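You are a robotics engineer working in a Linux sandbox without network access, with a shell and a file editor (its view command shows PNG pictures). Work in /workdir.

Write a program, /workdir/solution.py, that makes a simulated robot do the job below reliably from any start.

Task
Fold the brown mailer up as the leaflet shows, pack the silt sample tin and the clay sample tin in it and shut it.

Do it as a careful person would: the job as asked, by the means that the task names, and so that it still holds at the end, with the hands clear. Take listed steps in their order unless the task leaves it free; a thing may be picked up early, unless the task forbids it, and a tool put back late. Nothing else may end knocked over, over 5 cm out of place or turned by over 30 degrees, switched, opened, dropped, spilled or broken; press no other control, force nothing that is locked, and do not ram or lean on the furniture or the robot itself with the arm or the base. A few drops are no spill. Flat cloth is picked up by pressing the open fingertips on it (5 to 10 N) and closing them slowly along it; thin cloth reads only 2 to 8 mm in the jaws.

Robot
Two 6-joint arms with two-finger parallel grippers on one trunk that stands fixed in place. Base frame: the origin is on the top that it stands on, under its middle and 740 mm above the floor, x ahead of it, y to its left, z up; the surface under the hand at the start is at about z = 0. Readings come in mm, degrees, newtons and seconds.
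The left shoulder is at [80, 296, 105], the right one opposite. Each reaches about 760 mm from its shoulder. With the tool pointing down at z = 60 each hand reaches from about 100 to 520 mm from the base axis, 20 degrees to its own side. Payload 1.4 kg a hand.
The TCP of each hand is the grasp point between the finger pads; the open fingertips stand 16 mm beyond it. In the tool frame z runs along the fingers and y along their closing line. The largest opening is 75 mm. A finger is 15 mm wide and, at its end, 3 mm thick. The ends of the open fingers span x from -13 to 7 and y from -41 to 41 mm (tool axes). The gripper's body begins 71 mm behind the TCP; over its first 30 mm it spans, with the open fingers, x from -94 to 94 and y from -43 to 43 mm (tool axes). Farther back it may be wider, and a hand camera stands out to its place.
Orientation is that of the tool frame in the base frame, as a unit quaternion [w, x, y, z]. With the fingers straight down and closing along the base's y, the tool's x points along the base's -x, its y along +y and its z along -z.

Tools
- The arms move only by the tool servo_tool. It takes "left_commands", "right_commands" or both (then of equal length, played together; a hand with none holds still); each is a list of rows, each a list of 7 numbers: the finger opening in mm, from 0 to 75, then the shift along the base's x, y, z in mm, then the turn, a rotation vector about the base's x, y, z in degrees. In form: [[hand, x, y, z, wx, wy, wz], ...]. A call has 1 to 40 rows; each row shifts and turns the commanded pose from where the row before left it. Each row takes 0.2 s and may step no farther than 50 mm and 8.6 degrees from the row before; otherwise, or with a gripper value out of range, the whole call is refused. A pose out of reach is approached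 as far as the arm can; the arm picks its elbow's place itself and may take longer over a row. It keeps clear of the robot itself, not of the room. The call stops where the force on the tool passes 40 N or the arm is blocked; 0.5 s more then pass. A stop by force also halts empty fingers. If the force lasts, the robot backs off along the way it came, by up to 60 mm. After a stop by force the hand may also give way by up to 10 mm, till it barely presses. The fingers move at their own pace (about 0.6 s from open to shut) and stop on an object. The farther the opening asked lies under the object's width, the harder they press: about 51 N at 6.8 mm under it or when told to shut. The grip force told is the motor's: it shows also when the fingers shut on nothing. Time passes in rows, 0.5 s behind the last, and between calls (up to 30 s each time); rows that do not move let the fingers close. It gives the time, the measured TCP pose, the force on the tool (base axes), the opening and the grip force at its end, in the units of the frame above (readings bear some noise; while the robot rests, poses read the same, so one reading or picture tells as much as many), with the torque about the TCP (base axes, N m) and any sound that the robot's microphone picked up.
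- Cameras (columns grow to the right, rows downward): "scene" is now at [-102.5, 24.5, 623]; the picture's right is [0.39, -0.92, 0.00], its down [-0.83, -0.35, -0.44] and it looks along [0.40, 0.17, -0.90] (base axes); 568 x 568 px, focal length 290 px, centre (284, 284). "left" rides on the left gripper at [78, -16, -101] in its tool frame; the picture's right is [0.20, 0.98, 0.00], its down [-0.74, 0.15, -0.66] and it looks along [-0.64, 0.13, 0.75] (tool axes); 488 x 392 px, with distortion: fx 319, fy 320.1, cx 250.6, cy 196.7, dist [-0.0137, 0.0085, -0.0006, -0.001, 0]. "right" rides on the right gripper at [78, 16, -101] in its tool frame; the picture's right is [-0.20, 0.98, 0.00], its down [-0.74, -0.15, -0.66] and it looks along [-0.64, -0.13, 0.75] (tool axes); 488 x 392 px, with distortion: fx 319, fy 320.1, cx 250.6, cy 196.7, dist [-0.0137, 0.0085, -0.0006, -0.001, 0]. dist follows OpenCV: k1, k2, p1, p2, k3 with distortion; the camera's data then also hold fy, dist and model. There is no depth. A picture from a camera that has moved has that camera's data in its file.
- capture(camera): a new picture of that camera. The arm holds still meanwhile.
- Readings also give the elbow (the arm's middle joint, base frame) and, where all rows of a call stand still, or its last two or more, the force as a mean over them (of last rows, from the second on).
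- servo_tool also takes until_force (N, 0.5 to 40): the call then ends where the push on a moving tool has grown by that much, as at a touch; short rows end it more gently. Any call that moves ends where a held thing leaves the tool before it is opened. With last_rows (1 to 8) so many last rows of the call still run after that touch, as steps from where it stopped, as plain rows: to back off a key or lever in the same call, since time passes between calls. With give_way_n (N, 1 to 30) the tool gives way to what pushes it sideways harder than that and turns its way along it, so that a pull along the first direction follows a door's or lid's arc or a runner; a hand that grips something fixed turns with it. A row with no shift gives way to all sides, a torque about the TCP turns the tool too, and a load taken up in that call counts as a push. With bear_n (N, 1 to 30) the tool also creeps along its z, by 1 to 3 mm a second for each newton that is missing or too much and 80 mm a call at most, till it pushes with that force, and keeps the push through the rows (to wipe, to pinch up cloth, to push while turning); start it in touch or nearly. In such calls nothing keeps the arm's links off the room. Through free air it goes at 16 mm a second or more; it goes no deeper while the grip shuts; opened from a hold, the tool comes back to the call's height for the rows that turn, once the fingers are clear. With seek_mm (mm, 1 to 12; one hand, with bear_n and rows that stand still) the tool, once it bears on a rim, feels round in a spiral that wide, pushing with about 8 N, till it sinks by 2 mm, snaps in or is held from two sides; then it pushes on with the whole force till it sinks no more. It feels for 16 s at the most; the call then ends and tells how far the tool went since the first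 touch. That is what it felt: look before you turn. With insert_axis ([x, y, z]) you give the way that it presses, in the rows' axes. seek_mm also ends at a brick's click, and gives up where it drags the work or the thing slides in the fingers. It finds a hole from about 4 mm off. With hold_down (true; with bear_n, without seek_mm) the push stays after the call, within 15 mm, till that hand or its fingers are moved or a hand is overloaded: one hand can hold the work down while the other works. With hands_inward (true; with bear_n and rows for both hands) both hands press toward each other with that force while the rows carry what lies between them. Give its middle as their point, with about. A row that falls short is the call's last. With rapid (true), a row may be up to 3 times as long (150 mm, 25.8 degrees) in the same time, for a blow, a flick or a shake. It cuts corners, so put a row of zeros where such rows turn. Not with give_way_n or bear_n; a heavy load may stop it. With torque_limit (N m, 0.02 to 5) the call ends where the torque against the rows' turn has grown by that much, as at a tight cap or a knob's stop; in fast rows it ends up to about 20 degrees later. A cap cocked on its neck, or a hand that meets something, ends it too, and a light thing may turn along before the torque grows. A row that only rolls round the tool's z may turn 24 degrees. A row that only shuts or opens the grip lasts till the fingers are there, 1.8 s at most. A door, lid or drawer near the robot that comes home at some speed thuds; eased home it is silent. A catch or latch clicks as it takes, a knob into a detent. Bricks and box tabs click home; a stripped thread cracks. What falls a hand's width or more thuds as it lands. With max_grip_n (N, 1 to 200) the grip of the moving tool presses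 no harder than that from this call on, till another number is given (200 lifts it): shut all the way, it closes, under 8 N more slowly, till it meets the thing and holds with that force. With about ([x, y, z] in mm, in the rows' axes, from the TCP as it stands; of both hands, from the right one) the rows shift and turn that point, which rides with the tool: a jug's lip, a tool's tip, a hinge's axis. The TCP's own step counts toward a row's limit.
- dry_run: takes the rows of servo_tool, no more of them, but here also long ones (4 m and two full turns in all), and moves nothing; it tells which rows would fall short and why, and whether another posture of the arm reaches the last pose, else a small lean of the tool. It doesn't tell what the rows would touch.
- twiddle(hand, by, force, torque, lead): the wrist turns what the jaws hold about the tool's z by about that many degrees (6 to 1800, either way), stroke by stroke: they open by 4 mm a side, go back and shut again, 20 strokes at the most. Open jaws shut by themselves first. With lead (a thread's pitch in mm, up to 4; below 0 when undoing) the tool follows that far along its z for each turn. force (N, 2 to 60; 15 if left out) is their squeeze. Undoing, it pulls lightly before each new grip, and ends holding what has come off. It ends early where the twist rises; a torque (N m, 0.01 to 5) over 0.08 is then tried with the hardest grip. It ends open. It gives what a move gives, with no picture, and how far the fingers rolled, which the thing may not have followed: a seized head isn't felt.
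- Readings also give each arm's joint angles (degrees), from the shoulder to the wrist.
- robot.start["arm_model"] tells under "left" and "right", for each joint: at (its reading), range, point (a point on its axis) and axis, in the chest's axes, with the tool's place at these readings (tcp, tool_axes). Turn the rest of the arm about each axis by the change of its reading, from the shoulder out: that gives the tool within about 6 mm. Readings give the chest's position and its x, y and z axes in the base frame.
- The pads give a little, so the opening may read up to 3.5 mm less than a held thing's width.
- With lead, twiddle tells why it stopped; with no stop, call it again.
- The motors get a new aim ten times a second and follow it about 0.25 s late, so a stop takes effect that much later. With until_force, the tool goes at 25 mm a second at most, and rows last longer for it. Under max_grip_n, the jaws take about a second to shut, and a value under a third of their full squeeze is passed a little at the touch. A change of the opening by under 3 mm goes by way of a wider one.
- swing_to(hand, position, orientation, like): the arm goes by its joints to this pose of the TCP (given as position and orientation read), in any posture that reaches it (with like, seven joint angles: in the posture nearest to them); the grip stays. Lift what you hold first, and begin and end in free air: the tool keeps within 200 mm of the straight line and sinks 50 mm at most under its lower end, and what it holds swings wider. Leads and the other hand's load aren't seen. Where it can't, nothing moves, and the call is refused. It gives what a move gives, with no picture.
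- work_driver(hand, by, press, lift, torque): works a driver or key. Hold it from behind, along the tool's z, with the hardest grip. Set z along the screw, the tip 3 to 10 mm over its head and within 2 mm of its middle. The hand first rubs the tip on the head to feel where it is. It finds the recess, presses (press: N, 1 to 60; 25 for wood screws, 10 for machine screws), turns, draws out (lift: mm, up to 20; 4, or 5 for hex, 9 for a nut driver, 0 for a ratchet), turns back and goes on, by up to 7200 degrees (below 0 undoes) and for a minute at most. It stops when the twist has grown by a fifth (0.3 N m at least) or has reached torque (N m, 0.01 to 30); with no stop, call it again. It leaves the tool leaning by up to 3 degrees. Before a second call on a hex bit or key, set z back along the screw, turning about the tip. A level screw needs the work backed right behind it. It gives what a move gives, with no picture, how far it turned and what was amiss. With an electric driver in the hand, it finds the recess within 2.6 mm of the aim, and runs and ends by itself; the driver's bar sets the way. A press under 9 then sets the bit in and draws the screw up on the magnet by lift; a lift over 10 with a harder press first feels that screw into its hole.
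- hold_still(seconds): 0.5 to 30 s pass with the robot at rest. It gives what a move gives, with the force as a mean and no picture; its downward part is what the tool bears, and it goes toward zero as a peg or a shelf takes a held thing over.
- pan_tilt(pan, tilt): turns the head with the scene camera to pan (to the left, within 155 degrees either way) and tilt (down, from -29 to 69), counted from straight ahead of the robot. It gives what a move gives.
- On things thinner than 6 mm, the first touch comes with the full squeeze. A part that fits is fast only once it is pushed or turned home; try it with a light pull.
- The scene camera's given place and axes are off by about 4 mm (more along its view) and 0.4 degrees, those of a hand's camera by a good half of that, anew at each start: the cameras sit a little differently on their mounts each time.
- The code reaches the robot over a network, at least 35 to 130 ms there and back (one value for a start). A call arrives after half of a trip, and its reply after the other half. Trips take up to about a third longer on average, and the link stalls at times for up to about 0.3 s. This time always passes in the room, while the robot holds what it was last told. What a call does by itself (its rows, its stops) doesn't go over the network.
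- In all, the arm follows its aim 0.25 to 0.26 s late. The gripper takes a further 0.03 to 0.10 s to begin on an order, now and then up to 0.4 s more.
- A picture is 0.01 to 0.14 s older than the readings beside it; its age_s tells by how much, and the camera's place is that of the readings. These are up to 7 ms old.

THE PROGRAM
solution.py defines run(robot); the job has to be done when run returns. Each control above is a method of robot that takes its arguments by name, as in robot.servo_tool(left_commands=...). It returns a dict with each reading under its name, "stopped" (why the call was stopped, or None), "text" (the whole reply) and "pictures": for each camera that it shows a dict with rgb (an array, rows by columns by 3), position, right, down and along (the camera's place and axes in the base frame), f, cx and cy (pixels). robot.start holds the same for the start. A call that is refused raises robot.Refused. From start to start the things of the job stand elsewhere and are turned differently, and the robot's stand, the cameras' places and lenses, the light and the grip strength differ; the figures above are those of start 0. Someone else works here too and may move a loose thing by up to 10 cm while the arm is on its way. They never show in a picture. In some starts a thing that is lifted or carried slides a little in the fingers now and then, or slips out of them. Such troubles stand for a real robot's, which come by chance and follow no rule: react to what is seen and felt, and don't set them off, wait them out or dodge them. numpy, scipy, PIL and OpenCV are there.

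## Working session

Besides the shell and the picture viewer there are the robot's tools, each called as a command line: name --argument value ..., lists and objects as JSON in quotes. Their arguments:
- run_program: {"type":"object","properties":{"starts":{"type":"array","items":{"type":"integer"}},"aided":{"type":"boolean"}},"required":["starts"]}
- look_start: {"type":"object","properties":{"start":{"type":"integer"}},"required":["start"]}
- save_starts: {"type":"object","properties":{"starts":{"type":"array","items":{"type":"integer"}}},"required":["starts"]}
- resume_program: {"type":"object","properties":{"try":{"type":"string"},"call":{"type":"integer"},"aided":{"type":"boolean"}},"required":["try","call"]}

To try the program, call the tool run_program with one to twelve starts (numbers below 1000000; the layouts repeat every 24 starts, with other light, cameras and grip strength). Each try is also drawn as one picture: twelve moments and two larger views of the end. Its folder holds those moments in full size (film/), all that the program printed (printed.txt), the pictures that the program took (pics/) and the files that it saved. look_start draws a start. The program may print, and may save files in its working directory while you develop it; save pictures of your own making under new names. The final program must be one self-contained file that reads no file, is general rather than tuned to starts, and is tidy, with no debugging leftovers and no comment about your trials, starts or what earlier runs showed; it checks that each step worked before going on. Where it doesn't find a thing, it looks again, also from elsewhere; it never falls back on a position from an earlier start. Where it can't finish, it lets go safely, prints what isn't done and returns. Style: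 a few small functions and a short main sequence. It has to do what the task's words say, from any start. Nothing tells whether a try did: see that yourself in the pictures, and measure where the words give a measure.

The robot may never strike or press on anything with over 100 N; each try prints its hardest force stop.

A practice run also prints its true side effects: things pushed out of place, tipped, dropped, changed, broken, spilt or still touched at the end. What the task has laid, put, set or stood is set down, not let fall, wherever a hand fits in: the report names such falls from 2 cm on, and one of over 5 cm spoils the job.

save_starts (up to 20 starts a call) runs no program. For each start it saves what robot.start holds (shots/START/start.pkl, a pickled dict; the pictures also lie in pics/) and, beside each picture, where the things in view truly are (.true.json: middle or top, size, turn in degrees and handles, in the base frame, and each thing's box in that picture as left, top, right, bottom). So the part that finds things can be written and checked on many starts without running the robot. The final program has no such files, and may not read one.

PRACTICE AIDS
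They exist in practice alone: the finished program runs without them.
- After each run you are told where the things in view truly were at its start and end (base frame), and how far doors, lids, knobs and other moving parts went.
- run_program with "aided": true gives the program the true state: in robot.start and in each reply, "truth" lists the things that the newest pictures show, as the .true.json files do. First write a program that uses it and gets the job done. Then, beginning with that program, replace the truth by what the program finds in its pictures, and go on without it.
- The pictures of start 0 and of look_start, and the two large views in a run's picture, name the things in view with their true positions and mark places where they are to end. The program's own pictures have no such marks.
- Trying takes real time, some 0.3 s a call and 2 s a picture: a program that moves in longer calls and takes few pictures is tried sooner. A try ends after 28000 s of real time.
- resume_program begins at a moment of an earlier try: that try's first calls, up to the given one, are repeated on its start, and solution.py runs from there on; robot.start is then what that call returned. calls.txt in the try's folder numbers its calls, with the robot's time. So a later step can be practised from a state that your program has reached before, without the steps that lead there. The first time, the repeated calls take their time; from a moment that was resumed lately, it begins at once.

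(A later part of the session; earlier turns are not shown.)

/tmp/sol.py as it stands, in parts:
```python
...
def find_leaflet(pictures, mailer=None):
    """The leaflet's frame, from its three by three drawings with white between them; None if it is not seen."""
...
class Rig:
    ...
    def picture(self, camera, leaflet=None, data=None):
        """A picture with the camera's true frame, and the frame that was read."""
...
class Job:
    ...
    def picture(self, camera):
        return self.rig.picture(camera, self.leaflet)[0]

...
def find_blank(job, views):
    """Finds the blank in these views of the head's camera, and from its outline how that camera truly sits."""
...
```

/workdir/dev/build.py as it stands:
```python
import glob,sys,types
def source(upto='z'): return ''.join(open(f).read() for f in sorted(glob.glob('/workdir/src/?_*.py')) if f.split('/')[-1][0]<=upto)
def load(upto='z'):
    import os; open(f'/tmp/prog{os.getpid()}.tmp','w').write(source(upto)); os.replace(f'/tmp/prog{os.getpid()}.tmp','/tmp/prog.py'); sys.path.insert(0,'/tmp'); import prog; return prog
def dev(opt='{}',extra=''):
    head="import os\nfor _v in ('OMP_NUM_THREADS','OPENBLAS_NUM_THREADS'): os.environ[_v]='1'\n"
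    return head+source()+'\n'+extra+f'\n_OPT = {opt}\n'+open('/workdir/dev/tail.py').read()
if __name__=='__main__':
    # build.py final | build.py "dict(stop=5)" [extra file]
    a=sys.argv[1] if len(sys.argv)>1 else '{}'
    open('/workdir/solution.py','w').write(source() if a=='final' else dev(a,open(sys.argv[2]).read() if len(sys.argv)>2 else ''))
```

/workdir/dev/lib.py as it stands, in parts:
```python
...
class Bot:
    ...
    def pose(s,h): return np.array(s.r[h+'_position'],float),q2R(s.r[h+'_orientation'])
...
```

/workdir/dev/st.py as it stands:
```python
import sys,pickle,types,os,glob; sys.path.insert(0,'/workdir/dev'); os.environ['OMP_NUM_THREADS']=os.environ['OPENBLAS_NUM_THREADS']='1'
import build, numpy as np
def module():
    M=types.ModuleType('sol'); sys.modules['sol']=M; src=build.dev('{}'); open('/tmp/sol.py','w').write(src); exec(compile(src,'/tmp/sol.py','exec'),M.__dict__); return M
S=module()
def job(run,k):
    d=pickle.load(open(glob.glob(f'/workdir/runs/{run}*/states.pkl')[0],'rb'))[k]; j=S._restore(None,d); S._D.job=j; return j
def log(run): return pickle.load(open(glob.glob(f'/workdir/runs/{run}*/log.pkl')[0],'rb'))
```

```bash
cd /workdir/dev; cat > tt.py <<'EOF'
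import st, view, glob, time, numpy as np, json
from PIL import Image
S=st.S
for run in ('091_start109','091_start97','091_start99','091_start101','091_start104','091_start118','091_start100'):
    L=view.load(run); caps=[e for e in L.values() if e['name']=='capture' and 'scene' in e['cams']][:3]
    job=object.__new__(S.Job); r=object.__new__(S.Rig); job.rig=r
    views=[]
    for e in caps:
        r.reading=e['state']; r.errors={'left': S.ARM_ERROR_MEAN, 'right': S.ARM_ERROR_MEAN, 'scene': np.zeros(6)}
        data=dict(e['cams']['scene'],rgb=np.array(Image.open(e['file']).convert('RGB')))
        views.append(r.picture('scene',None,data))
    t=time.time(); S.find_blank(job,views)
    tr=[l for l in open(glob.glob(f'/workdir/runs/{run}*/trace.txt')[0])][:3]
    print(run, job.mailer.pose.round(1), r.errors['scene'].round(1), round(time.time()-t,1)); print('   ',tr[0][:200].strip(),'\n   ',tr[1][:200].strip())
    lf=S.find_leaflet([p for p,_ in views],job.mailer); print('   leaflet',lf and lf.p.round(0))
EOF
python3 tt.py
```

```text
091_start109 [ 136.9 -136.9   71.9] [ 1.8  1.3 14.2 -0.   0.1 -0.1] 3.0
    0 == 0 finding the blank 
    0   leaflet (array([-274.3, -339.3,    0. ]), 83) true [None, None, None]
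   leaflet None
091_start97 [148.1 124.2 117.2] [-0.9  0.3  1.1  0.  -0.2  0.1] 2.7
    0 == 0 finding the blank 
    0   leaflet (array([-259.8,  314.3,    0. ]), 94) true [None, None, None]
   leaflet [-164.  324.    0.]
091_start99 [133.4 122.1  98.8] [-0.6  2.9  7.5 -0.5 -0.   0.1] 2.9
    0 == 0 finding the blank 
    0   leaflet (array([-245. ,  184.3,    0. ]), 91) true [None, None, None]
   leaflet [-155.  189.    0.]
091_start101 [ 244.6 -343.4  -74.9] [ 1.2  0.4 -2.2  0.   0.2 -0.1] 2.6
    0 == 0 finding the blank 
    0   leaflet (array([535.6, -87.9,   0. ]), -52) true [[543.0, -94.0, 133.0], -51.0, 0]
   leaflet [ 457. -147.    0.]
091_start104 [149.6 152.7  83.5] [-0.   0.9  7.4 -0.1  0.1 -0.1] 2.8
    0 == 0 finding the blank 
    0   leaflet (array([-262.9,  270.4,    0. ]), 88) true [None, None, None]
   leaflet [-161.  261.    0.]
091_start118 [ 231.5 -366.2  -23.2] [ 0.7  0.8  1.2 -0.2 -0.   0. ] 2.5
    0 == 0 finding the blank 
    0   leaflet (array([490.1, -65.3,   0. ]), -46) true [[487.0, -66.0, 133.0], -45.0, 0]
   leaflet [ 412. -129.    0.]
091_start100 [154.5 123.3 103.5] [-1.2 -0.   2.1  0.1 -0.2  0.2] 2.8
    0 == 0 finding the blank 
    0   leaflet (array([-260.9,  121. ,    0. ]), 102) true [None, None, None]
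   leaflet [-158.  135.    0.]
```

```bash
cd /workdir/dev; cat tail.py; python3 build.py "dict(tries=3,resume='091_start100')"
```

```text
# ================================================================ development only
import pickle as _pk, time as _time, traceback as _tb, os as _os, sys as _sys
np.set_printoptions(precision=1, suppress=True, linewidth=220)
_NAMES = {'front wall': 'front', 'back wall': 'back', 'lid': 'lid', 'tuck flap': 'flap'}
for _h in SIDE:
    _NAMES.update({f'{_h} front ear': f'{_h} front ear', f'{_h} back ear': f'{_h} back ear', f'{_h} lid wing': f'{_h} wing',
                   f'{_h} outer wall': f'{_h} wall', f'{_h} wall top': f'{_h} rim', f'{_h} inner wall': f'{_h} lining'})
_SHORT = {n: (n[0] + ''.join(w[:1] if i < len(n.split()) - 2 else w[:2] for i, w in enumerate(n.split()[1:])) if ' ' in n else n) for n in _NAMES.values()}


class _D:
    n = 0; log = []; truth = {}; job = None; lines = []; states = {}; pics = 0


def _say(*a):
    _D.lines.append(' '.join(str(x) for x in (_D.n, *a)))


def _angles():
    t = _D.truth
    o = [f"{_SHORT[v]}={t[k]['now']:.0f}" for k, v in _NAMES.items() if k in t and abs(t[k]['now']) > 1.5]
    m = t.get('brown mailer')
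    return ' '.join(o) + (f" @{m['centre'][0]:.0f},{m['centre'][1]:.0f},{m['yaw']:.0f}" + (f" tilt{m['tilt']}" if m['tilt'] > 1 else '') if m else '')


def _where():
    return '<'.join(f.name for f in _tb.extract_stack()[::-1] if f.name[0] not in '_<' and f.name not in ('call', 'play', 'follow', 'run'))[:70]


def _note(name, r):
    t = r.get('truth', [])
    for x in t.get('things', []) if isinstance(t, dict) else t:
        _D.truth[x['name'].replace('brown mailer ', '')] = x
    j = _D.job
    _D.log.append(dict(n=_D.n, name=name, where=_where(), known=dict(_D.truth), stopped=r.get('stopped'),
                       cams={c: {a: b for a, b in p.items() if a != 'rgb'} for c, p in r.get('pictures', {}).items()},
                       state={k: v for k, v in j.rig.reading.items() if k[:4] in ('left', 'righ', 'cloc')},
                       sent={h: (f.p, f.R) for h, f in j.rig.sent.items()}, errors=dict(j.rig.errors),
                       mailer=j.mailer and dict(j.mailer.state), leaflet=j.leaflet and (j.leaflet.p, j.leaflet.R), tins=list(j.tins)))
    odd = [l[:170] for l in r.get('text', '').split('\n') if l and name in ('servo_tool', 'swing_to', 'hold_still') and not l.startswith(('left_', 'right_', 'clock', 'chest', 'head', 'left joints allow', 'right joints allow', 'stops so far'))]
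    if odd: _say('   !', _where(), odd)


_call = Rig.call
def _dcall(self, name, **kw):
    r = _call(self, name, **kw); _D.n += 1; _note(name, r); return r
Rig.call = _dcall


def _wrap(owner, name, after):
    f = getattr(owner, name) if isinstance(owner, type) else owner[name]
    def _g(*a, **k):
        r = f(*a, **k); after(r, *a, **k); return r
    setattr(owner, name, _g) if isinstance(owner, type) else owner.__setitem__(name, _g)


def _loc(h):
    j = _D.job; f = j.mailer.frame
    return f"{h[0]} {f.into(j.rig.here(h).tip)} F{j.rig.force(h) @ f.R} g{j.rig.opening(h)}"


def _looked(share, job, **k):
    m, t = job.mailer, _D.truth.get('brown mailer')
    e = f"err {vec(m['x'] - t['centre'][0], m['y'] - t['centre'][1], wrap(m['yaw'] - t['yaw']))}" if t else f"{vec(m['x'], m['y'], m['yaw'])}"
    _say('  look', f'{share:.2f}', e, f"back {m['back']:.0f}" if m['back'] else '', {n: m[n] for n in k if n != 'back'} or '', _where()[:40])
_wrap(Job, 'look', _looked)
_wrap(Job, 'stroke', lambda r, job, h, *a, **k: _say(' stroke', _where()[:30], _loc(h), _angles()))
_wrap(Rig, 'land', lambda r, rig, h, w: _say('  land', h[0], r))
_wrap(Rig, 'first_blocked', lambda r, rig, h, rows: r is None or _say('  blocked', h, r, 'goal', posture(h, rows[-1][0].p, rows[-1][0].R), _where()[:50]))
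_wrap(Job, 'route', lambda r, job, h, goal, *a: r is not None or _say('  no route', h, job.rig.q(h), 'goal', goal, _where()[:50]))
_wrap(globals(), 'push_ear', lambda r, job, h, a, b: _say(' ear', _angles()))
_wrap(globals(), 'read_lid', lambda r, job: _say(' read_lid', vec(*r), _angles()))
_wrap(Rig, 'pin', lambda r, rig, h, w: _say('  pin', _loc(h)))
_wrap(globals(), 'push_blank', lambda r, job, p: _say(' push', r, p, PUSH_PATH[p, 0, :2], f'len {norm(PUSH_PATH[p, -1] - PUSH_PATH[p, 1]):.0f} turn {PUSH_TURN[p, -1]:.0f}', _angles()))
_wrap(globals(), 'find_tins', lambda r, pic: _say('  tins', *r, 'true', [_D.truth.get(c + ' sample tin', {}).get('centre') for c in ('silt', 'clay')], _where()[:30]))
_wrap(globals(), 'find_leaflet', lambda r, *a: _say('  leaflet', r and (r.out(vec(0, 96, 0)), round(bearing(r.R[:, 0]))), 'true', [_D.truth.get('mailer leaflet', {}).get(k) for k in ('centre', 'yaw', 'tilt')]))
_wrap(globals(), 'pick_up', lambda r, job, h, w: _say(' pick_up', h, w[-1].tip, r, job.rig.opening(h)))
_wrap(globals(), 'calibrate', lambda r, s, l, t: _say(' calibrate', len(s), 'touch', [(h[0], round(true_tool(h, f, r[0][h]).out(TIP)[2] - z)) for h, f, z in t], *[(h, r[0][h]) for h in r[0]]))
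if _OPT.get('trace'):
    _follow = Rig.follow
    def _dfollow(self, hand, ways, **k):
        if len(ways) < 4 or k or not _OPT['trace'](_D.job, _where()): return _follow(self, hand, ways, **k)
        for w in ways:
            _follow(self, hand, [w]); _OPT.get('snap') and self.call('capture', camera=_OPT['snap']); _say('    way', _D.job.mailer.frame.into(w.tip), _loc(hand), _angles())
        return True
    Rig.follow = _dfollow


def _dump(job):
    r = job.rig
    return dict(n=_D.n, truth=dict(_D.truth), errors=r.errors, sent={h: (f.p, f.R) for h, f in r.sent.items()}, gap=dict(r.gap), astray=set(r.astray),
                lenses={h: (p.K, p.clear.shape) for h, p in r.lenses.items()}, mounts={h: (f.p, f.R) for h, f in r.mounts.items()},
                mailer=job.mailer and dict(job.mailer.state), leaflet=job.leaflet and (job.leaflet.p, job.leaflet.R), table=None if job.table is None else job.table.astype(np.int16),
                tins=list(job.tins), span=dict(job.span), home=job.leaflet_home and (job.leaflet_home.p, job.leaflet_home.R), reading={k: v for k, v in r.reading.items() if k[:4] in ('left', 'righ', 'cloc')},
                sightings=[(s.camera, s.picture.K, (s.camera_read.p, s.camera_read.R), s.tool_read and (s.tool_read.p, s.tool_read.R), vars(s.edges), s.lie) for s in job.sightings],
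                lies=[dict(m.state) for m in job.lies], touches=[(h, f.p, f.R, z) for h, f, z in r.touches], more={k: v for k, v in vars(job).items() if isinstance(v, (int, float, tuple))})


def _lens(K, shape=(392, 488)):
    p = object.__new__(Picture); p.K = K; p.clear = np.ones(shape, np.float32); return p


def _restore(robot, d):
    job = object.__new__(Job); r = job.rig = object.__new__(Rig)
    r.robot, r.reading, r.errors, r.gap, r.astray, r.clicks = robot, d['reading'], d['errors'], d['gap'], d['astray'], 0
    r.sent = {h: Frame(*f) for h, f in d['sent'].items()}; r.mounts = {h: Frame(*f) for h, f in d['mounts'].items()}
    r.lenses = {h: _lens(*v) for h, v in d['lenses'].items()}
    job.mailer = d['mailer'] and Mailer(d['mailer']); job.leaflet = d['leaflet'] and Frame(*d['leaflet']); job.table, job.tins = d['table'], list(d['tins'].values() if isinstance(d['tins'], dict) else d['tins'])
    job.sightings = [Sighting(c, _lens(K), Frame(*a), b and Frame(*b), Edges(**e), l) for c, K, a, b, e, l in d['sightings']]
    r.touches = [(h, Frame(p, R), z) for h, p, R, z in d.get('touches', [])]; job.barred = []; job.trail = dict.fromkeys(SIDE, PARK[None]); job.clicks_before = {}; job.span = d['span']; job.leaflet_home = d.get('home') and Frame(*d['home'])
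    job.lies = [Mailer(m) for m in d['lies']]; job.random = np.random.default_rng(1); vars(job).update(d['more'])
    _D.n, _D.truth = d['n'], d['truth']
    return job


def run(robot):
    first = 0
    if _OPT.get('resume'):
        import glob as _glob
        found = [(abs(d['reading']['clock'] - robot.start['clock']) / 100 + sum(norm(np.subtract(d['reading'][h + '_position'], robot.start[h + '_position'])) for h in SIDE), k, f, d)
                 for name in _OPT['resume'].split() for f in _glob.glob(f'/workdir/runs/{name}*/states.pkl') for k, d in _pk.load(open(f, 'rb')).items()]
        off, first, f, d = min(found, key=lambda f: f[0]); print('resumed', f.split('/')[-2], first, round(off, 2)); job = _restore(robot, d)
    else:
        job = Job(robot)
    _D.job = job; _note('start', robot.start); steps = _OPT.get('steps', lambda s: s)(list(STEPS))
    try:
        for number, (name, step, *arguments) in list(enumerate(steps))[first:_OPT.get('stop')]:
            _D.states[number] = _dump(job); t0 = _time.process_time()
            _say(f'== {number} {name}')
            def _logged(*a):
                try: step(*a)
                except Exception as e:
                    where = [f'{f.name}:{f.lineno}' for f in _tb.extract_tb(e.__traceback__)][1:]
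                    _say('TROUBLE', repr(e), where, _angles()); print('trouble', number, _D.n, repr(e)[:120], [w for w in where if w[0] != '_'][:3], _angles()); raise
            persist(job, _logged, *arguments, **({'tries': _OPT['tries']} if 'tries' in _OPT else {}))
            _say(f"== done {number} clock {job.rig.reading['clock']:.0f} cpu {_time.process_time() - t0:.0f}", _angles())
        _D.states[number + 1] = _dump(job); print('ALL OK', job.rig.reading['clock'], _angles())
    except Exception as e:
        where = [f'{f.name}:{f.lineno}' for f in _tb.extract_tb(e.__traceback__)][1:]
        _say('FAILED', repr(e), where); print('FAILED', number, repr(e)[:200], where, _angles())
        if not _OPT.get('mock'): job.rig.call('capture', camera='scene')
    finally:
        open('trace.txt', 'w').write('\n'.join(_D.lines) + '\n'); _pk.dump(_D.log, open('log.pkl', 'wb')); _pk.dump(_D.states, open('states.pkl', 'wb'))
```

resume_program --try "091_start100" --call 696 --aided true

```text
start 100: the program ran to its end; ended at 1371 s after 21 calls; force stops 0; side effects: none; picture: runs/094_start100/film.png
truly, at the start (base frame, mm): brown mailer middle [158.0, 119.0, 2.0], turned 103.0 degrees; silt sample tin middle [8.0, -101.0, 12.0], turned -104.0 degrees; brown mailer inside top [154.0, 119.0, 3.0], turned 103.0 degrees; clay sample tin middle [16.0, 486.0, 12.0], turned 4.0 degrees; brown mailer right front ear middle [212.0, 243.0, 2.0], turned to -0.0 degrees (shut 90.0, open 0.0); brown mailer front wall middle [237.0, 138.0, 2.0], turned to 0.0 degrees (shut 90.0, open 0.0); brown mailer right outer wall middle [132.0, 232.0, 2.0], turned to -0.0 degrees (shut 90.0, open 0.0); brown mailer right wall top middle [125.0, 262.0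, 2.0], turned to 0.0 degrees (shut 90.0, open 0.0); brown mailer right inner wall middle [118.0, 292.0, 2.0], turned to 0.0 degrees (shut 90.0, open 0.0); brown mailer left front ear middle [261.0, 32.0, 2.0], turned to -0.0 degrees (shut 90.0, open 0.0); brown mailer left inner wall middle [198.0, -53.0, 2.0], turned to 0.0 degrees (shut 90.0, open 0.0); brown mailer left wall top middle [191.0, -24.0, 2.0], turned to 0.0 degrees (shut 90.0, open 0.0); brown mailer right back ear middle [56.0, 207.0, 2.0], turned to 0.0 degrees (shut 90.0, open 0.0); brown mailer left outer wall middle [184.0, 6.0, 2.0], turned to -0.0 degrees (shut 90.0, open 0.0); brown mailer back wall middle [79.0, 101.0, 2.0], turned to -0.0 degrees (shut 90.0, open 0.0); brown mailer left back ear middle [105.0, -4.0, 2.0], turned to 0.0 degrees (shut 90.0, open 0.0)
truly, at the end (base frame, mm): brown mailer right wall top middle [209.0, -128.0, 57.0], turned to 79.9 degrees (shut 90.0, open 0.0); brown mailer right outer wall middle [209.0, -131.0, 29.0], turned to 89.6 degrees (shut 90.0, open 0.0); brown mailer right inner wall middle [209.0, -124.0, 31.0], turned to 99.2 degrees (shut 90.0, open 0.0); brown mailer left wall top middle [220.0, 42.0, 57.0], turned to 79.3 degrees (shut 90.0, open 0.0); brown mailer lid middle [215.0, -43.0, 55.0], turned to 90.1 degrees (shut 90.0, open 0.0); brown mailer left inner wall middle [220.0, 38.0, 31.0], turned to 99.8 degrees (shut 90.0, open 0.0); brown mailer front wall middle [160.0, -39.0, 29.0], turned to 89.0 degrees (shut 90.0, open 0.0)
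truly, parts that move: brown mailer right front ear turns from 90 (shut) to 0 (open) degrees: -0 at the start, -0 to -0 on the way, -0 at the end; brown mailer front wall turns from 90 (shut) to 0 (open) degrees: 0 at the start, 0 to 90.6 on the way, 89 at the end; brown mailer right outer wall turns from 90 (shut) to 0 (open) degrees: -0 at the start, -0 to 89.6 on the way, 89.6 at the end; brown mailer right wall top turns from 90 (shut) to 0 (open) degrees: 0 at the start, 0 to 79.9 on the way, 79.9 at the end; brown mailer right inner wall turns from 90 (shut) to 0 (open) degrees: 0 at the start, 0 to 99.2 on the way, 99.2 at the end; brown mailer left front ear turns from 90 (shut) to 0 (open) degrees: -0 at the start, -0 to 89.5 on the way, 89.5 at the end; brown mailer left inner wall turns from 90 (shut) to 0 (open) degrees: 0 at the start, 0 to 99.8 on the way, 99.8 at the end; brown mailer left wall top turns from 90 (shut) to 0 (open) degrees: 0 at the start, 0 to 79.3 on the way, 79.3 at the end
resumed 091_start100 16 0.49
ALL OK 1371.4 front=89 back=91 lid=90 flap=90 lfea=90 lbea=89 lwi=97 lwa=90 lri=79 lli=100 rfea=90 rbea=89 rwi=96 rwa=90 rri=80 rli=99 @215,-43,-94
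```

```bash
cd /workdir; cat runs/094_start100/trace.txt | cut -c1-220
```

```text
696 == 16 shutting the lid
699   look 0.97 err [-4.6  0.1  0.1] back 85  approach<read_lid<shut_lid<persist
700  read_lid [ 3.6 61.5] front=91 back=91 flap=65 lfea=90 lbea=89 lwi=97 lwa=90 lri=79 lli=100 rfea=90 rbea=89 rwi=96 rwa=90 rri=80 rli=99 @220,-42,-93
703   look 0.97 err [-3.9  0.1  0.1] back 90  approach<play_stroke<shut_lid<persist
704    ! stroke<play_stroke<shut_lid<persist ['stopped in row 29 (right hand): the held thing left the tool; the commanded pose is now the measured one']
707  stroke play_stroke<shut_lid<persist r [ -0.2 -57.  118. ] F[-0.5  0.3  1.1] g60.1 front=89 back=91 lid=90 flap=90 lfea=90 lbea=89 lwi=97 lwa=90 lri=79 lli=100 rfea=90 rbea=89 rwi=96 rwa=90 rri=80 rli=99 @215,-43,-94
710   look 0.95 err [-5.4  0.1  0.6] back 90  approach<read_lid<shut_lid<persist
713   look 0.96 err [-5.3  0.   0.6] back 90  approach<read_lid<shut_lid<persist
714  read_lid [90.5 90. ] front=89 back=91 lid=90 flap=90 lfea=90 lbea=89 lwi=97 lwa=90 lri=79 lli=100 rfea=90 rbea=89 rwi=96 rwa=90 rri=80 rli=99 @215,-43,-94
717 == done 16 clock 1371 cpu 2 front=89 back=91 lid=90 flap=90 lfea=90 lbea=89 lwi=97 lwa=90 lri=79 lli=100 rfea=90 rbea=89 rwi=96 rwa=90 rri=80 rli=99 @215,-43,-94
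717 == 17 putting the leaflet back
717 == done 17 clock 1371 cpu 0 front=89 back=91 lid=90 flap=90 lfea=90 lbea=89 lwi=97 lwa=90 lri=79 lli=100 rfea=90 rbea=89 rwi=96 rwa=90 rri=80 rli=99 @215,-43,-94
```

View /workdir/runs/094_start100/film.png

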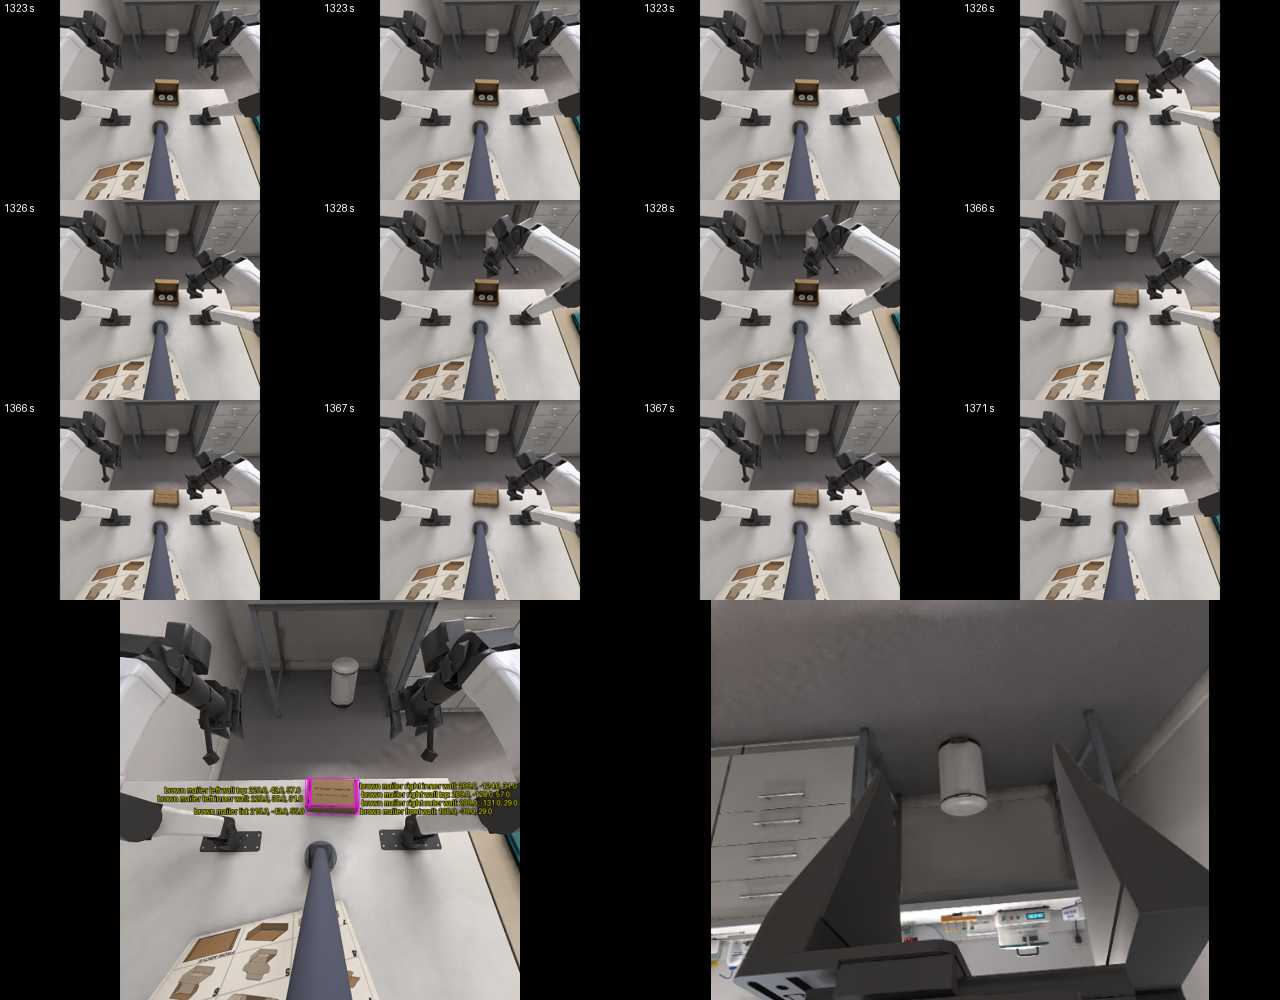

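```bash
cd /workdir; for s in 101 115 104 100 97 98 103 118 117; do echo "--- $s"; awk '/== 6 /,/== done 6/' runs/091_start$s/trace.txt | grep -v "look 0\.[89]" | cut -c1-190 | head -24; done
```

```text
--- 101
311 == 6 lifting the lid
319   land l [ 0.5 -0.8  0. ]
320   pin l [-48.6 147.8  -0.3] F[  3.7   2.5 -20.3] g0.0
329   land r [ 0.5  1.3 -0.2]
331  stroke prise<prise_wing<lift_lid<pers r [106.4 169.   33.2] F[-9.7  1.9 -4. ] g0.0 rwi=48 @108,2,-95
332  stroke prise_wing<lift_lid<persist r [132.1 168.6  55.1] F[ 2.1 -2.2 -0.8] g0.0 rwi=20 @108,2,-96
341   land l [0.5 0.2 0.3]
342   pin l [-48.2  10.4   1.9] F[  3.1   2.8 -19.5] g0.0
350  stroke lift_lid<persist r [146.4 113.5 114.5] F[ 0.1 -1.8 -1.7] g0.0 back=18 rwi=27 @108,1,-96
354 TROUBLE Trouble('the back panel does not stay folded') ['lift_lid:1758', 'check:1709'] back=18 rwi=27 @108,1,-96
367   land l [1.  0.  0.3]
368   pin l [-48.   11.2   1.8] F[ -0.6   2.8 -19.1] g0.0
375  stroke lift_lid<persist r [145.1 150.7  69.3] F[0.1 1.2 0.1] g0.0 back=49 rwi=28 @110,1,-95
379   look 1.00 err [-2.3  1.7  0.3] back 52  check<lift_lid<persist
379 == done 6 clock 557 cpu 2 back=49 rwi=28 @110,1,-95
--- 115
317 == 6 lifting the lid
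320   look 1.00 err [4.9 3.7 0.4]   approach<pin_down<prise_wing<lift_lid<pe
325   land l [ 0.5  0.4 -0.1]
326   pin l [-49.  146.8  -2.4] F[  7.9   5.7 -26.7] g0.0
329   look 1.00 err [4.9 3.7 0.4]   approach<prise<prise_wing<lift_lid<persi
334   land r [0.7 0.3 0.2]
336  stroke prise<prise_wing<lift_lid<pers r [107.1 166.8  31.7] F[-10.    1.3  -3.6] g0.0 rwi=44 @97,-1,-99
337  stroke prise_wing<lift_lid<persist r [131.1 167.2  54.2] F[-0.4 -0.2  0.2] g0.0 rwi=18 @97,-1,-99
341   look 1.00 err [5.2 3.4 0.4]   approach<pin_down<lift_lid<persist
345   land l [0.3 0.1 0.8]
346   pin l [-49.7  11.6  -0.1] F[  2.    3.6 -24.6] g0.0
353  stroke lift_lid<persist r [148.5 112.  114. ] F[ 0.5 -0.3  0.4] g0.0 back=18 rwi=25 @98,-2,-99
357 TROUBLE Trouble('the back panel does not stay folded') ['lift_lid:1758', 'check:1709'] back=18 rwi=25 @98,-2,-99
369   land l [0.6 0.2 0.3]
370   pin l [-50.5  11.1  -1. ] F[  3.2   4.5 -26.8] g0.0
377  stroke lift_lid<persist r [149.6 149.   69.6] F[1.2 2.4 0.6] g0.0 back=50 rwi=28 @99,-2,-99
381 == done 6 clock 620 cpu 2 back=50 rwi=28 @99,-2,-99
--- 104
396 == 6 lifting the lid
399   look 1.00 err [-0.2  1.6 -0.3]   approach<pin_down<prise_wing<lift_lid<pe
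404   land l [-0.5 -2.  -0. ]
405   pin l [-46.1 147.6   1.1] F[  5.8   0.7 -20.5] g0.0
408   look 1.00 err [-0.3  1.4 -0.3]   approach<prise<prise_wing<lift_lid<persi
413   land r [-0.5 -0.2 -0.2]
415  stroke prise<prise_wing<lift_lid<pers r [107.3 169.2  30.2] F[-9.4  0.6 -3.8] g0.0 rwi=42 @104,-5,-96
416  stroke prise_wing<lift_lid<persist r [131.2 169.2  54.1] F[ 1.7 -1.8 -0.2] g0.0 rwi=16 @104,-5,-96
420   look 1.00 err [-0.3  0.7 -0.2]   approach<pin_down<lift_lid<persist
425   land l [ 1.2 -0.5  0.3]
426   pin l [-48.6  12.    2.4] F[  0.5   3.1 -18.8] g0.0
429   look 1.00 err [-0.1  1.8 -0.2]   approach<lift_lid<persist
434  stroke lift_lid<persist r [145.2 110.1 111.9] F[ 0.2 -1.1 -1. ] g0.0 back=13 rwi=28 @105,-6,-96
438 TROUBLE Trouble('the back panel does not stay folded') ['lift_lid:1758', 'check:1709'] back=13 rwi=28 @105,-6,-96
443   look 1.00 err [-1.   2.3 -0.4] back 13 {'right wing': 36} lift_lid<persist
446   look 1.00 err [-1.3  1.4 -0.3] back 13  approach<pin_down<lift_lid<persist
451   land l [-0.2  0.4  0.3]
453   pin l [-50.1  10.9   2.2] F[  0.5   2.2 -16.1] g0.0
460  stroke lift_lid<persist r [144.8 147.5  69. ] F[-1.2  0.4  1.4] g0.0 back=51 rwi=30 @110,-7,-93
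464   look 1.00 err [-1.2  1.8 -0.1] back 50  check<lift_lid<persist
464 == done 6 clock 717 cpu 2 back=51 rwi=30 @110,-7,-93
--- 100
281 == 6 lifting the lid
289   land l [-0.  -1.4 -0.1]
290   pin l [-47.7 149.    0.1] F[  2.6   3.2 -20.9] g0.0
293   look 1.00 err [-6.2 -1.7  0.1]   approach<prise<prise_wing<lift_lid<persi
298   land r [-0.8  0.3 -0.1]
300  stroke prise<prise_wing<lift_lid<pers r [ 76.  178.2  25.6] F[-0.9  1.6  0.2] g0.0 rwi=16 @116,15,-95
301  stroke prise_wing<lift_lid<persist r [129.2 169.5  55.1] F[ 2.1 -1.1 -0.3] g0.0 rwi=16 @116,15,-95
305   look 1.00 err [-6.  -1.9  0. ]   approach<pin_down<lift_lid<persist
310   land l [0.4 0.3 0.6]
312   pin l [-49.8  11.    1.7] F[  0.8   2.3 -21.8] g0.0
315   look 1.00 err [-5.8 -1.9 -0. ]   approach<lift_lid<persist
320  stroke lift_lid<persist r [144.6 112.7 112.6] F[ 1.4 -0.7 -1.7] g0.0 back=15 rwi=27 @116,15,-95
324 TROUBLE Trouble('the back panel does not stay folded') ['lift_lid:1758', 'check:1709'] back=15 rwi=27 @116,15,-95
337   land l [-0.1 -0.8  0.3]
338   pin l [-49.2  10.8   1.7] F[  1.7   2.9 -19.1] g0.0
345  stroke lift_lid<persist r [144.5 149.7  69.2] F[ 0.5  2.7 -0.6] g0.0 back=50 rwi=30 @120,15,-93
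349   look 1.00 err [-5.8 -1.6  0.4] back 50  check<lift_lid<persist
349 == done 6 clock 566 cpu 2 back=50 rwi=30 @120,15,-93
--- 97
290 == 6 lifting the lid
293   look 1.00 err [-4.  -3.7 -0.8]   approach<pin_down<prise_wing<lift_lid<pe
299   land l [-0.2 -1.3 -0.5]
302   pin l [-47.4 148.1   0.2] F[  4.4   1.1 -21.7] g0.0
305   look 1.00 err [-4.  -3.7 -0.8]   approach<prise<prise_wing<lift_lid<persi
310   land r [0.7 1.9 0.3]
312  stroke prise<prise_wing<lift_lid<pers r [ 72.6 178.   26.3] F[-1.8  1.1  0.8] g0.0 rwi=12 @115,12,-93
313  stroke prise_wing<lift_lid<persist r [131.  167.6  55.8] F[ 1.4 -1.5 -0.8] g0.0 rwi=12 @115,12,-93
317   look 1.00 err [-4.9 -3.8 -0.9]   approach<pin_down<lift_lid<persist
322   land l [0.9 0.4 0.7]
323   pin l [-48.9  11.7   2.8] F[ -0.3   3.7 -17.4] g0.0
331  stroke lift_lid<persist r [146.2 111.1 115.5] F[ 0.4 -2.4 -1. ] g0.0 back=48 rwi=17 @115,12,-94
335 == done 6 clock 549 cpu 1 back=48 rwi=17 @115,12,-94
--- 98
208 == 6 lifting the lid
211   look 1.00 err [ 1.2  1.4 -0.1]   approach<pin_down<prise_wing<lift_lid<pe
216   land l [ 0.5 -0.9  0.6]
217   pin l [-48.5 146.9   0.3] F[  6.   -0.5 -21.7] g0.0
220   look 1.00 err [ 1.3  1.4 -0.1]   approach<prise<prise_wing<lift_lid<persi
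226   land r [-0.2  1.2 -0.5]
228  stroke prise<prise_wing<lift_lid<pers r [106.5 168.   32.5] F[-9.6  1.7 -3.8] g0.0 rwi=46 @98,-7,-94
229  stroke prise_wing<lift_lid<persist r [130.8 169.   55.4] F[ 1.3 -1.3  0.5] g0.0 rwi=19 @98,-7,-94
233   look 1.00 err [1.1 0.8 0.1]   approach<pin_down<lift_lid<persist
238   land l [ 1.4 -0.6  0.9]
239   pin l [-49.4  11.    2.2] F[  0.9   5.2 -22.9] g0.0
242   look 1.00 err [1.2 0.8 0. ]   approach<lift_lid<persist
247  stroke lift_lid<persist r [145.3 113.3 112.4] F[ 2.1 -1.  -0.2] g0.0 back=44 rwi=31 @98,-7,-94
251   look 1.00 err [ 1.3  0.6 -0.2] back 43  check<lift_lid<persist
251 == done 6 clock 389 cpu 1 back=44 rwi=31 @98,-7,-94
--- 103
208 == 6 lifting the lid
211   look 1.00 err [-1.   1.2  0.1]   approach<pin_down<prise_wing<lift_lid<pe
216   land l [-1.7  0.4  0.5]
218   pin l [-47.9 148.    1. ] F[  5.1   2.9 -19.1] g0.0
221   look 1.00 err [-1.   1.1  0.1]   approach<prise<prise_wing<lift_lid<persi
226   land r [ 0.1 -0.2  0. ]
228  stroke prise<prise_wing<lift_lid<pers r [107.5 168.8  32.3] F[-10.1   1.5  -4.1] g0.0 rwi=45 @104,3,-93
229  stroke prise_wing<lift_lid<persist r [130.2 169.1  54.5] F[ 1.3 -1.6  0.2] g0.0 rwi=19 @104,3,-93
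238   land l [-0.1  0.5  0.6]
240   pin l [-48.2  12.2   2.1] F[  2.3   1.4 -17.7] g0.0
248  stroke lift_lid<persist r [143.5 111.4 111.7] F[ 0.8 -1.   0. ] g0.0 back=44 rwi=32 @104,3,-93
252 == done 6 clock 403 cpu 1 back=44 rwi=32 @104,3,-93
--- 118
386 == 6 lifting the lid
394   land l [-1.8 -3.   0.5]
395   pin l [-48.1 146.2   0.8] F[  4.9   1.  -19.8] g0.0
398   look 1.00 err [-3.7 -0.7  0.5]   approach<prise<prise_wing<lift_lid<persi
403   land r [ 0.1  0.6 -0.4]
405  stroke prise<prise_wing<lift_lid<pers r [107.3 168.8  31.5] F[-9.2  1.9 -3.2] g0.0 rwi=45 @104,2,-95
406  stroke prise_wing<lift_lid<persist r [131.6 169.5  55.8] F[ 1.1 -0.8 -0.7] g0.0 rwi=19 @104,2,-95
410   look 1.00 err [-4.  -1.   0.6]   approach<pin_down<lift_lid<persist
415   land l [-1.8 -1.3  0.8]
416   pin l [-49.8  11.9   2.3] F[  1.5   2.7 -17. ] g0.0
419   look 1.00 err [-4.  -1.   0.5]   approach<lift_lid<persist
424  stroke lift_lid<persist r [146.1 112.4 113.3] F[0.6 1.5 1.5] g0.0 back=44 rwi=29 @104,2,-95
428 == done 6 clock 659 cpu 1 back=44 rwi=29 @104,2,-95
--- 117
248 == 6 lifting the lid
251   look 1.00 err [-2.4  1.9 -0.5]   approach<pin_down<prise_wing<lift_lid<pe
256   land l [-1.1  0.2  0.2]
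257   pin l [-48.  148.2   0.6] F[  6.4   0.2 -21.9] g0.0
260   look 1.00 err [-2.4  1.9 -0.4]   approach<prise<prise_wing<lift_lid<persi
265   land r [-0.2 -1.  -0. ]
267  stroke prise<prise_wing<lift_lid<pers r [107.5 168.7  32.9] F[-9.5  1.7 -3.8] g0.0 rwi=46 @105,-14,-94
268  stroke prise_wing<lift_lid<persist r [129.9 167.7  54.8] F[ 0.5 -0.9 -0.6] g0.0 rwi=19 @105,-14,-94
272   look 1.00 err [-2.6  1.4 -0.3]   approach<pin_down<lift_lid<persist
277   land l [-0.6  0.2  0.8]
278   pin l [-48.5  12.2   2.1] F[  0.8   4.2 -23.2] g0.0
281   look 1.00 err [-2.5  1.4 -0.4]   approach<lift_lid<persist
286  stroke lift_lid<persist r [143.4 110.  112.3] F[ 0.2 -1.4 -1.6] g0.0 back=46 rwi=29 @105,-14,-95
290   look 1.00 err [-2.2  1.   0.4] back 47  check<lift_lid<persist
290 == done 6 clock 485 cpu 1 back=46 rwi=29 @105,-14,-95
```

```bash
cd /workdir; awk '/== 9 /,/== done 10/' runs/091_start103/trace.txt | grep -v "look 0\.[89]\|look 1" | cut -c1-230 | head -90
```

```text
345 == 9 folding the right ears
349  stroke take_hold<fold_ears<persist l [-39.8 -54.5  29.2] F[ 0.2  1.8 -1.9] g2.5 front=90 back=94 lfea=-36 lbea=-41 rfea=-34 rbea=-40 rwi=25 @157,9,-89
350  stroke carry<fold_ears<persist l [-42.7 -53.4  27.4] F[  2.2   0.6 -11.3] g2.5 front=90 back=94 lfea=-36 lbea=-41 rfea=-34 rbea=-40 rwi=25 @184,29,-92
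355  stroke play_stroke<push_ear<fold_ears r [88.1 16.9 25.6] F[-1.2 -1.7 -0.5] g0.0 front=90 back=86 lfea=-36 lbea=-41 rfea=-34 rbea=90 rwi=25 @184,29,-92
356  stroke push_ear<fold_ears<persist r [123.3  30.2  48.7] F[-0.6 -0.   1.7] g0.0 front=90 back=86 lfea=-36 lbea=-41 rfea=-34 rbea=47 rwi=25 @184,29,-92
356  ear front=90 back=86 lfea=-36 lbea=-41 rfea=-34 rbea=47 rwi=25 @184,29,-92
359  stroke carry<fold_ears<persist l [-40.3 -54.5  27.7] F[  3.9   1.1 -13.4] g2.5 front=91 back=86 lfea=-36 lbea=-41 rfea=-34 rbea=47 rwi=25 @225,34,-92
365  stroke play_stroke<push_ear<fold_ears r [55.3 37.4 31.8] F[-1.1  0.6  0.1] g0.0 front=91 back=81 lfea=-36 lbea=-41 rfea=-34 rbea=152 rwi=25 @225,34,-92
366  stroke push_ear<fold_ears<persist r [108.   18.4  57.4] F[0.1 1.  1.4] g0.0 front=91 back=81 lfea=-36 lbea=-41 rfea=-34 rbea=90 rwi=25 @225,34,-92
366  ear front=91 back=81 lfea=-36 lbea=-41 rfea=-34 rbea=90 rwi=25 @225,34,-92
371  stroke play_stroke<push_ear<fold_ears r [ 83.4 -41.   21. ] F[-6.9 -1.2  1.7] g0.0 front=91 back=81 lfea=-36 lbea=-41 rfea=144 rbea=90 rwi=26 @223,35,-93
372  stroke push_ear<fold_ears<persist r [112.7 -29.9  57.8] F[ 0.5 -0.2  1.5] g0.0 front=91 back=81 lfea=-36 lbea=-41 rfea=86 rbea=90 rwi=26 @223,35,-93
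372 TROUBLE Trouble('a right ear jams') ['fold_ears:1878', '_g:2096', 'push_ear:1864'] front=91 back=81 lfea=-36 lbea=-41 rfea=86 rbea=90 rwi=26 @223,35,-93
383  stroke take_hold<fold_ears<persist l [-39.8 -55.3  28.6] F[ 1.8  1.4 -1.2] g2.5 front=91 back=81 lfea=-36 lbea=-40 rfea=86 rbea=90 rwi=26 @221,34,-92
384  stroke carry<fold_ears<persist l [-41.8 -55.5  27.4] F[ -0.7  -0.  -16.5] g2.5 front=91 back=81 lfea=-36 lbea=-39 rfea=86 rbea=90 rwi=26 @224,36,-92
390  stroke play_stroke<push_ear<fold_ears r [ 80.5 -40.6  22.3] F[-7.5 -2.4  0.3] g0.0 front=91 back=81 lfea=-36 lbea=-39 rfea=144 rbea=90 rwi=26 @223,36,-93
391  stroke push_ear<fold_ears<persist r [112.1 -29.8  57.3] F[0.1 0.6 1.9] g0.0 front=91 back=81 lfea=-36 lbea=-39 rfea=86 rbea=90 rwi=26 @223,36,-93
391 TROUBLE Trouble('a right ear jams') ['fold_ears:1878', '_g:2096', 'push_ear:1864'] front=91 back=81 lfea=-36 lbea=-39 rfea=86 rbea=90 rwi=26 @223,36,-93
402  stroke take_hold<fold_ears<persist l [-39.6 -55.6  28.5] F[1.3 1.3 0.1] g2.5 front=90 back=81 lfea=-36 lbea=-39 rfea=86 rbea=90 rwi=26 @220,35,-92
403  stroke carry<fold_ears<persist l [-41.3 -56.1  27.5] F[ -0.8   0.4 -10.2] g2.5 front=90 back=81 lfea=-36 lbea=-39 rfea=86 rbea=90 rwi=26 @224,36,-92
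409  stroke play_stroke<push_ear<fold_ears r [ 80.2 -39.8  23.2] F[-7.7 -0.9  1.1] g0.0 front=90 back=81 lfea=-36 lbea=-39 rfea=143 rbea=90 rwi=26 @222,36,-93
410  stroke push_ear<fold_ears<persist r [111.7 -30.2  57.7] F[-1.1  0.2  1.7] g0.0 front=91 back=81 lfea=-36 lbea=-39 rfea=86 rbea=90 rwi=26 @222,36,-93
410 TROUBLE Trouble('a right ear jams') ['fold_ears:1878', '_g:2096', 'push_ear:1864'] front=91 back=81 lfea=-36 lbea=-39 rfea=86 rbea=90 rwi=26 @222,36,-93
421  stroke take_hold<fold_ears<persist l [-39.6 -55.3  29.3] F[ 1.3  1.  -0.4] g2.5 front=90 back=81 lfea=-36 lbea=-39 rfea=86 rbea=90 rwi=26 @220,36,-93
422  stroke carry<fold_ears<persist l [-42.3 -56.3  27.8] F[  3.6   0.6 -12.8] g2.5 front=91 back=82 lfea=-36 lbea=-39 rfea=86 rbea=90 rwi=26 @223,37,-92
428  stroke play_stroke<push_ear<fold_ears r [ 66.6 -39.4  30.4] F[-0.9  0.3 -0.4] g0.0 front=91 back=82 lfea=-36 lbea=-39 rfea=172 rbea=90 rwi=26 @222,36,-92
429  stroke push_ear<fold_ears<persist r [112.  -30.   58.5] F[0.5 0.1 1.7] g0.0 front=91 back=82 lfea=-36 lbea=-39 rfea=103 rbea=90 rwi=26 @222,36,-92
429  ear front=91 back=82 lfea=-36 lbea=-39 rfea=103 rbea=90 rwi=26 @222,36,-92
434  stroke play_stroke<straighten<fold_ea r [163.1  86.3 202.6] F[ 0.6 -0.3  1.4] g0.0 front=91 back=92 lfea=-36 lbea=-39 rfea=103 rbea=90 rwi=26 @222,36,-92
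441  stroke play_stroke<fold_ears<persist r [141.1  52.9 158.7] F[0.5 1.  1.1] g23.9 front=91 back=92 lfea=-36 lbea=-39 rfea=103 rbea=90 rwi=-5 @222,36,-92
448 == done 9 clock 846 cpu 7 front=91 back=92 lfea=-36 lbea=-39 rfea=103 rbea=90 rwi=-5 @222,35,-92
448 == 10 folding the left ears
452  stroke take_hold<fold_ears<persist r [ 43.6 -59.4  28.4] F[-1.3  0.3 -0.4] g2.3 front=89 back=92 lfea=-36 lbea=-39 rfea=103 rbea=90 rwi=-5 @217,37,-92
453  stroke carry<fold_ears<persist r [ 45.3 -59.   26.8] F[-1.1  0.3 -9.6] g2.3 front=89 back=92 lfea=-36 lbea=-39 rfea=103 rbea=90 rwi=-5 @180,-30,-88
458  stroke play_stroke<push_ear<fold_ears l [-84.7  20.9  27.8] F[ 0.6 -1.8  0.9] g0.0 front=90 back=85 lfea=-36 lbea=93 rfea=103 rbea=90 rwi=-5 @180,-29,-88
459  stroke push_ear<fold_ears<persist l [-121.2   34.5   50.9] F[-0.2 -0.6  2. ] g0.0 front=89 back=86 lfea=-36 lbea=49 rfea=103 rbea=90 rwi=-5 @180,-29,-88
459  ear front=89 back=86 lfea=-36 lbea=49 rfea=103 rbea=90 rwi=-5 @180,-29,-88
462  stroke carry<fold_ears<persist r [ 45.3 -61.7  26.5] F[ -2.7   1.1 -11. ] g2.3 front=90 back=86 lfea=-36 lbea=49 rfea=103 rbea=90 rwi=-5 @219,-37,-88
468  stroke play_stroke<push_ear<fold_ears l [-51.9  42.   33.6] F[ 1.1  0.6 -0.1] g0.0 front=90 back=75 lfea=-36 lbea=156 rfea=103 rbea=90 rwi=-5 @219,-37,-88
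469  stroke push_ear<fold_ears<persist l [-104.7   22.9   58.5] F[-0.8  0.4  1.1] g0.0 front=90 back=76 lfea=-36 lbea=93 rfea=103 rbea=90 rwi=-5 @219,-37,-88
469  ear front=90 back=76 lfea=-36 lbea=93 rfea=103 rbea=90 rwi=-5 @219,-37,-88
474  stroke play_stroke<push_ear<fold_ears l [-80.4 -38.7  21.8] F[ 7.3 -1.3  3.6] g0.0 front=90 back=76 lfea=142 lbea=93 rfea=103 rbea=90 rwi=-5 @218,-37,-87
475  stroke push_ear<fold_ears<persist l [-106.9  -25.5   58.4] F[-1.2  1.6  2.1] g0.0 front=90 back=76 lfea=84 lbea=93 rfea=103 rbea=90 rwi=-5 @218,-37,-87
475 TROUBLE Trouble('a left ear jams') ['fold_ears:1878', '_g:2096', 'push_ear:1864'] front=90 back=76 lfea=84 lbea=93 rfea=103 rbea=90 rwi=-5 @218,-37,-87
486  stroke take_hold<fold_ears<persist r [ 44.  -61.2  27.7] F[-0.7  0.2 -0.5] g2.3 front=89 back=77 lfea=84 lbea=93 rfea=103 rbea=90 rwi=-5 @209,-36,-86
487  stroke carry<fold_ears<persist r [ 46.6 -61.6  26.8] F[  0.2   1.2 -12.5] g2.3 front=90 back=77 lfea=84 lbea=93 rfea=103 rbea=90 rwi=-5 @218,-38,-88
493  stroke play_stroke<push_ear<fold_ears l [-57.5 -36.7  31.5] F[1.6 0.9 0. ] g0.0 front=90 back=77 lfea=170 lbea=93 rfea=103 rbea=90 rwi=-5 @218,-38,-87
494  stroke push_ear<fold_ears<persist l [-107.8  -26.    58.3] F[-0.1  0.5  2.1] g0.0 front=90 back=77 lfea=102 lbea=93 rfea=103 rbea=90 rwi=-5 @218,-38,-87
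494  ear front=90 back=77 lfea=102 lbea=93 rfea=103 rbea=90 rwi=-5 @218,-38,-87
499  stroke play_stroke<straighten<fold_ea l [-158.4   89.7  201.7] F[-1.2 -0.5  0.5] g0.0 front=90 back=92 lfea=102 lbea=93 rfea=103 rbea=90 rwi=-5 @218,-38,-87
507 == done 10 clock 983 cpu 4 front=90 back=92 lfea=102 lbea=93 rfea=103 rbea=90 rwi=-5 @218,-38,-87
```

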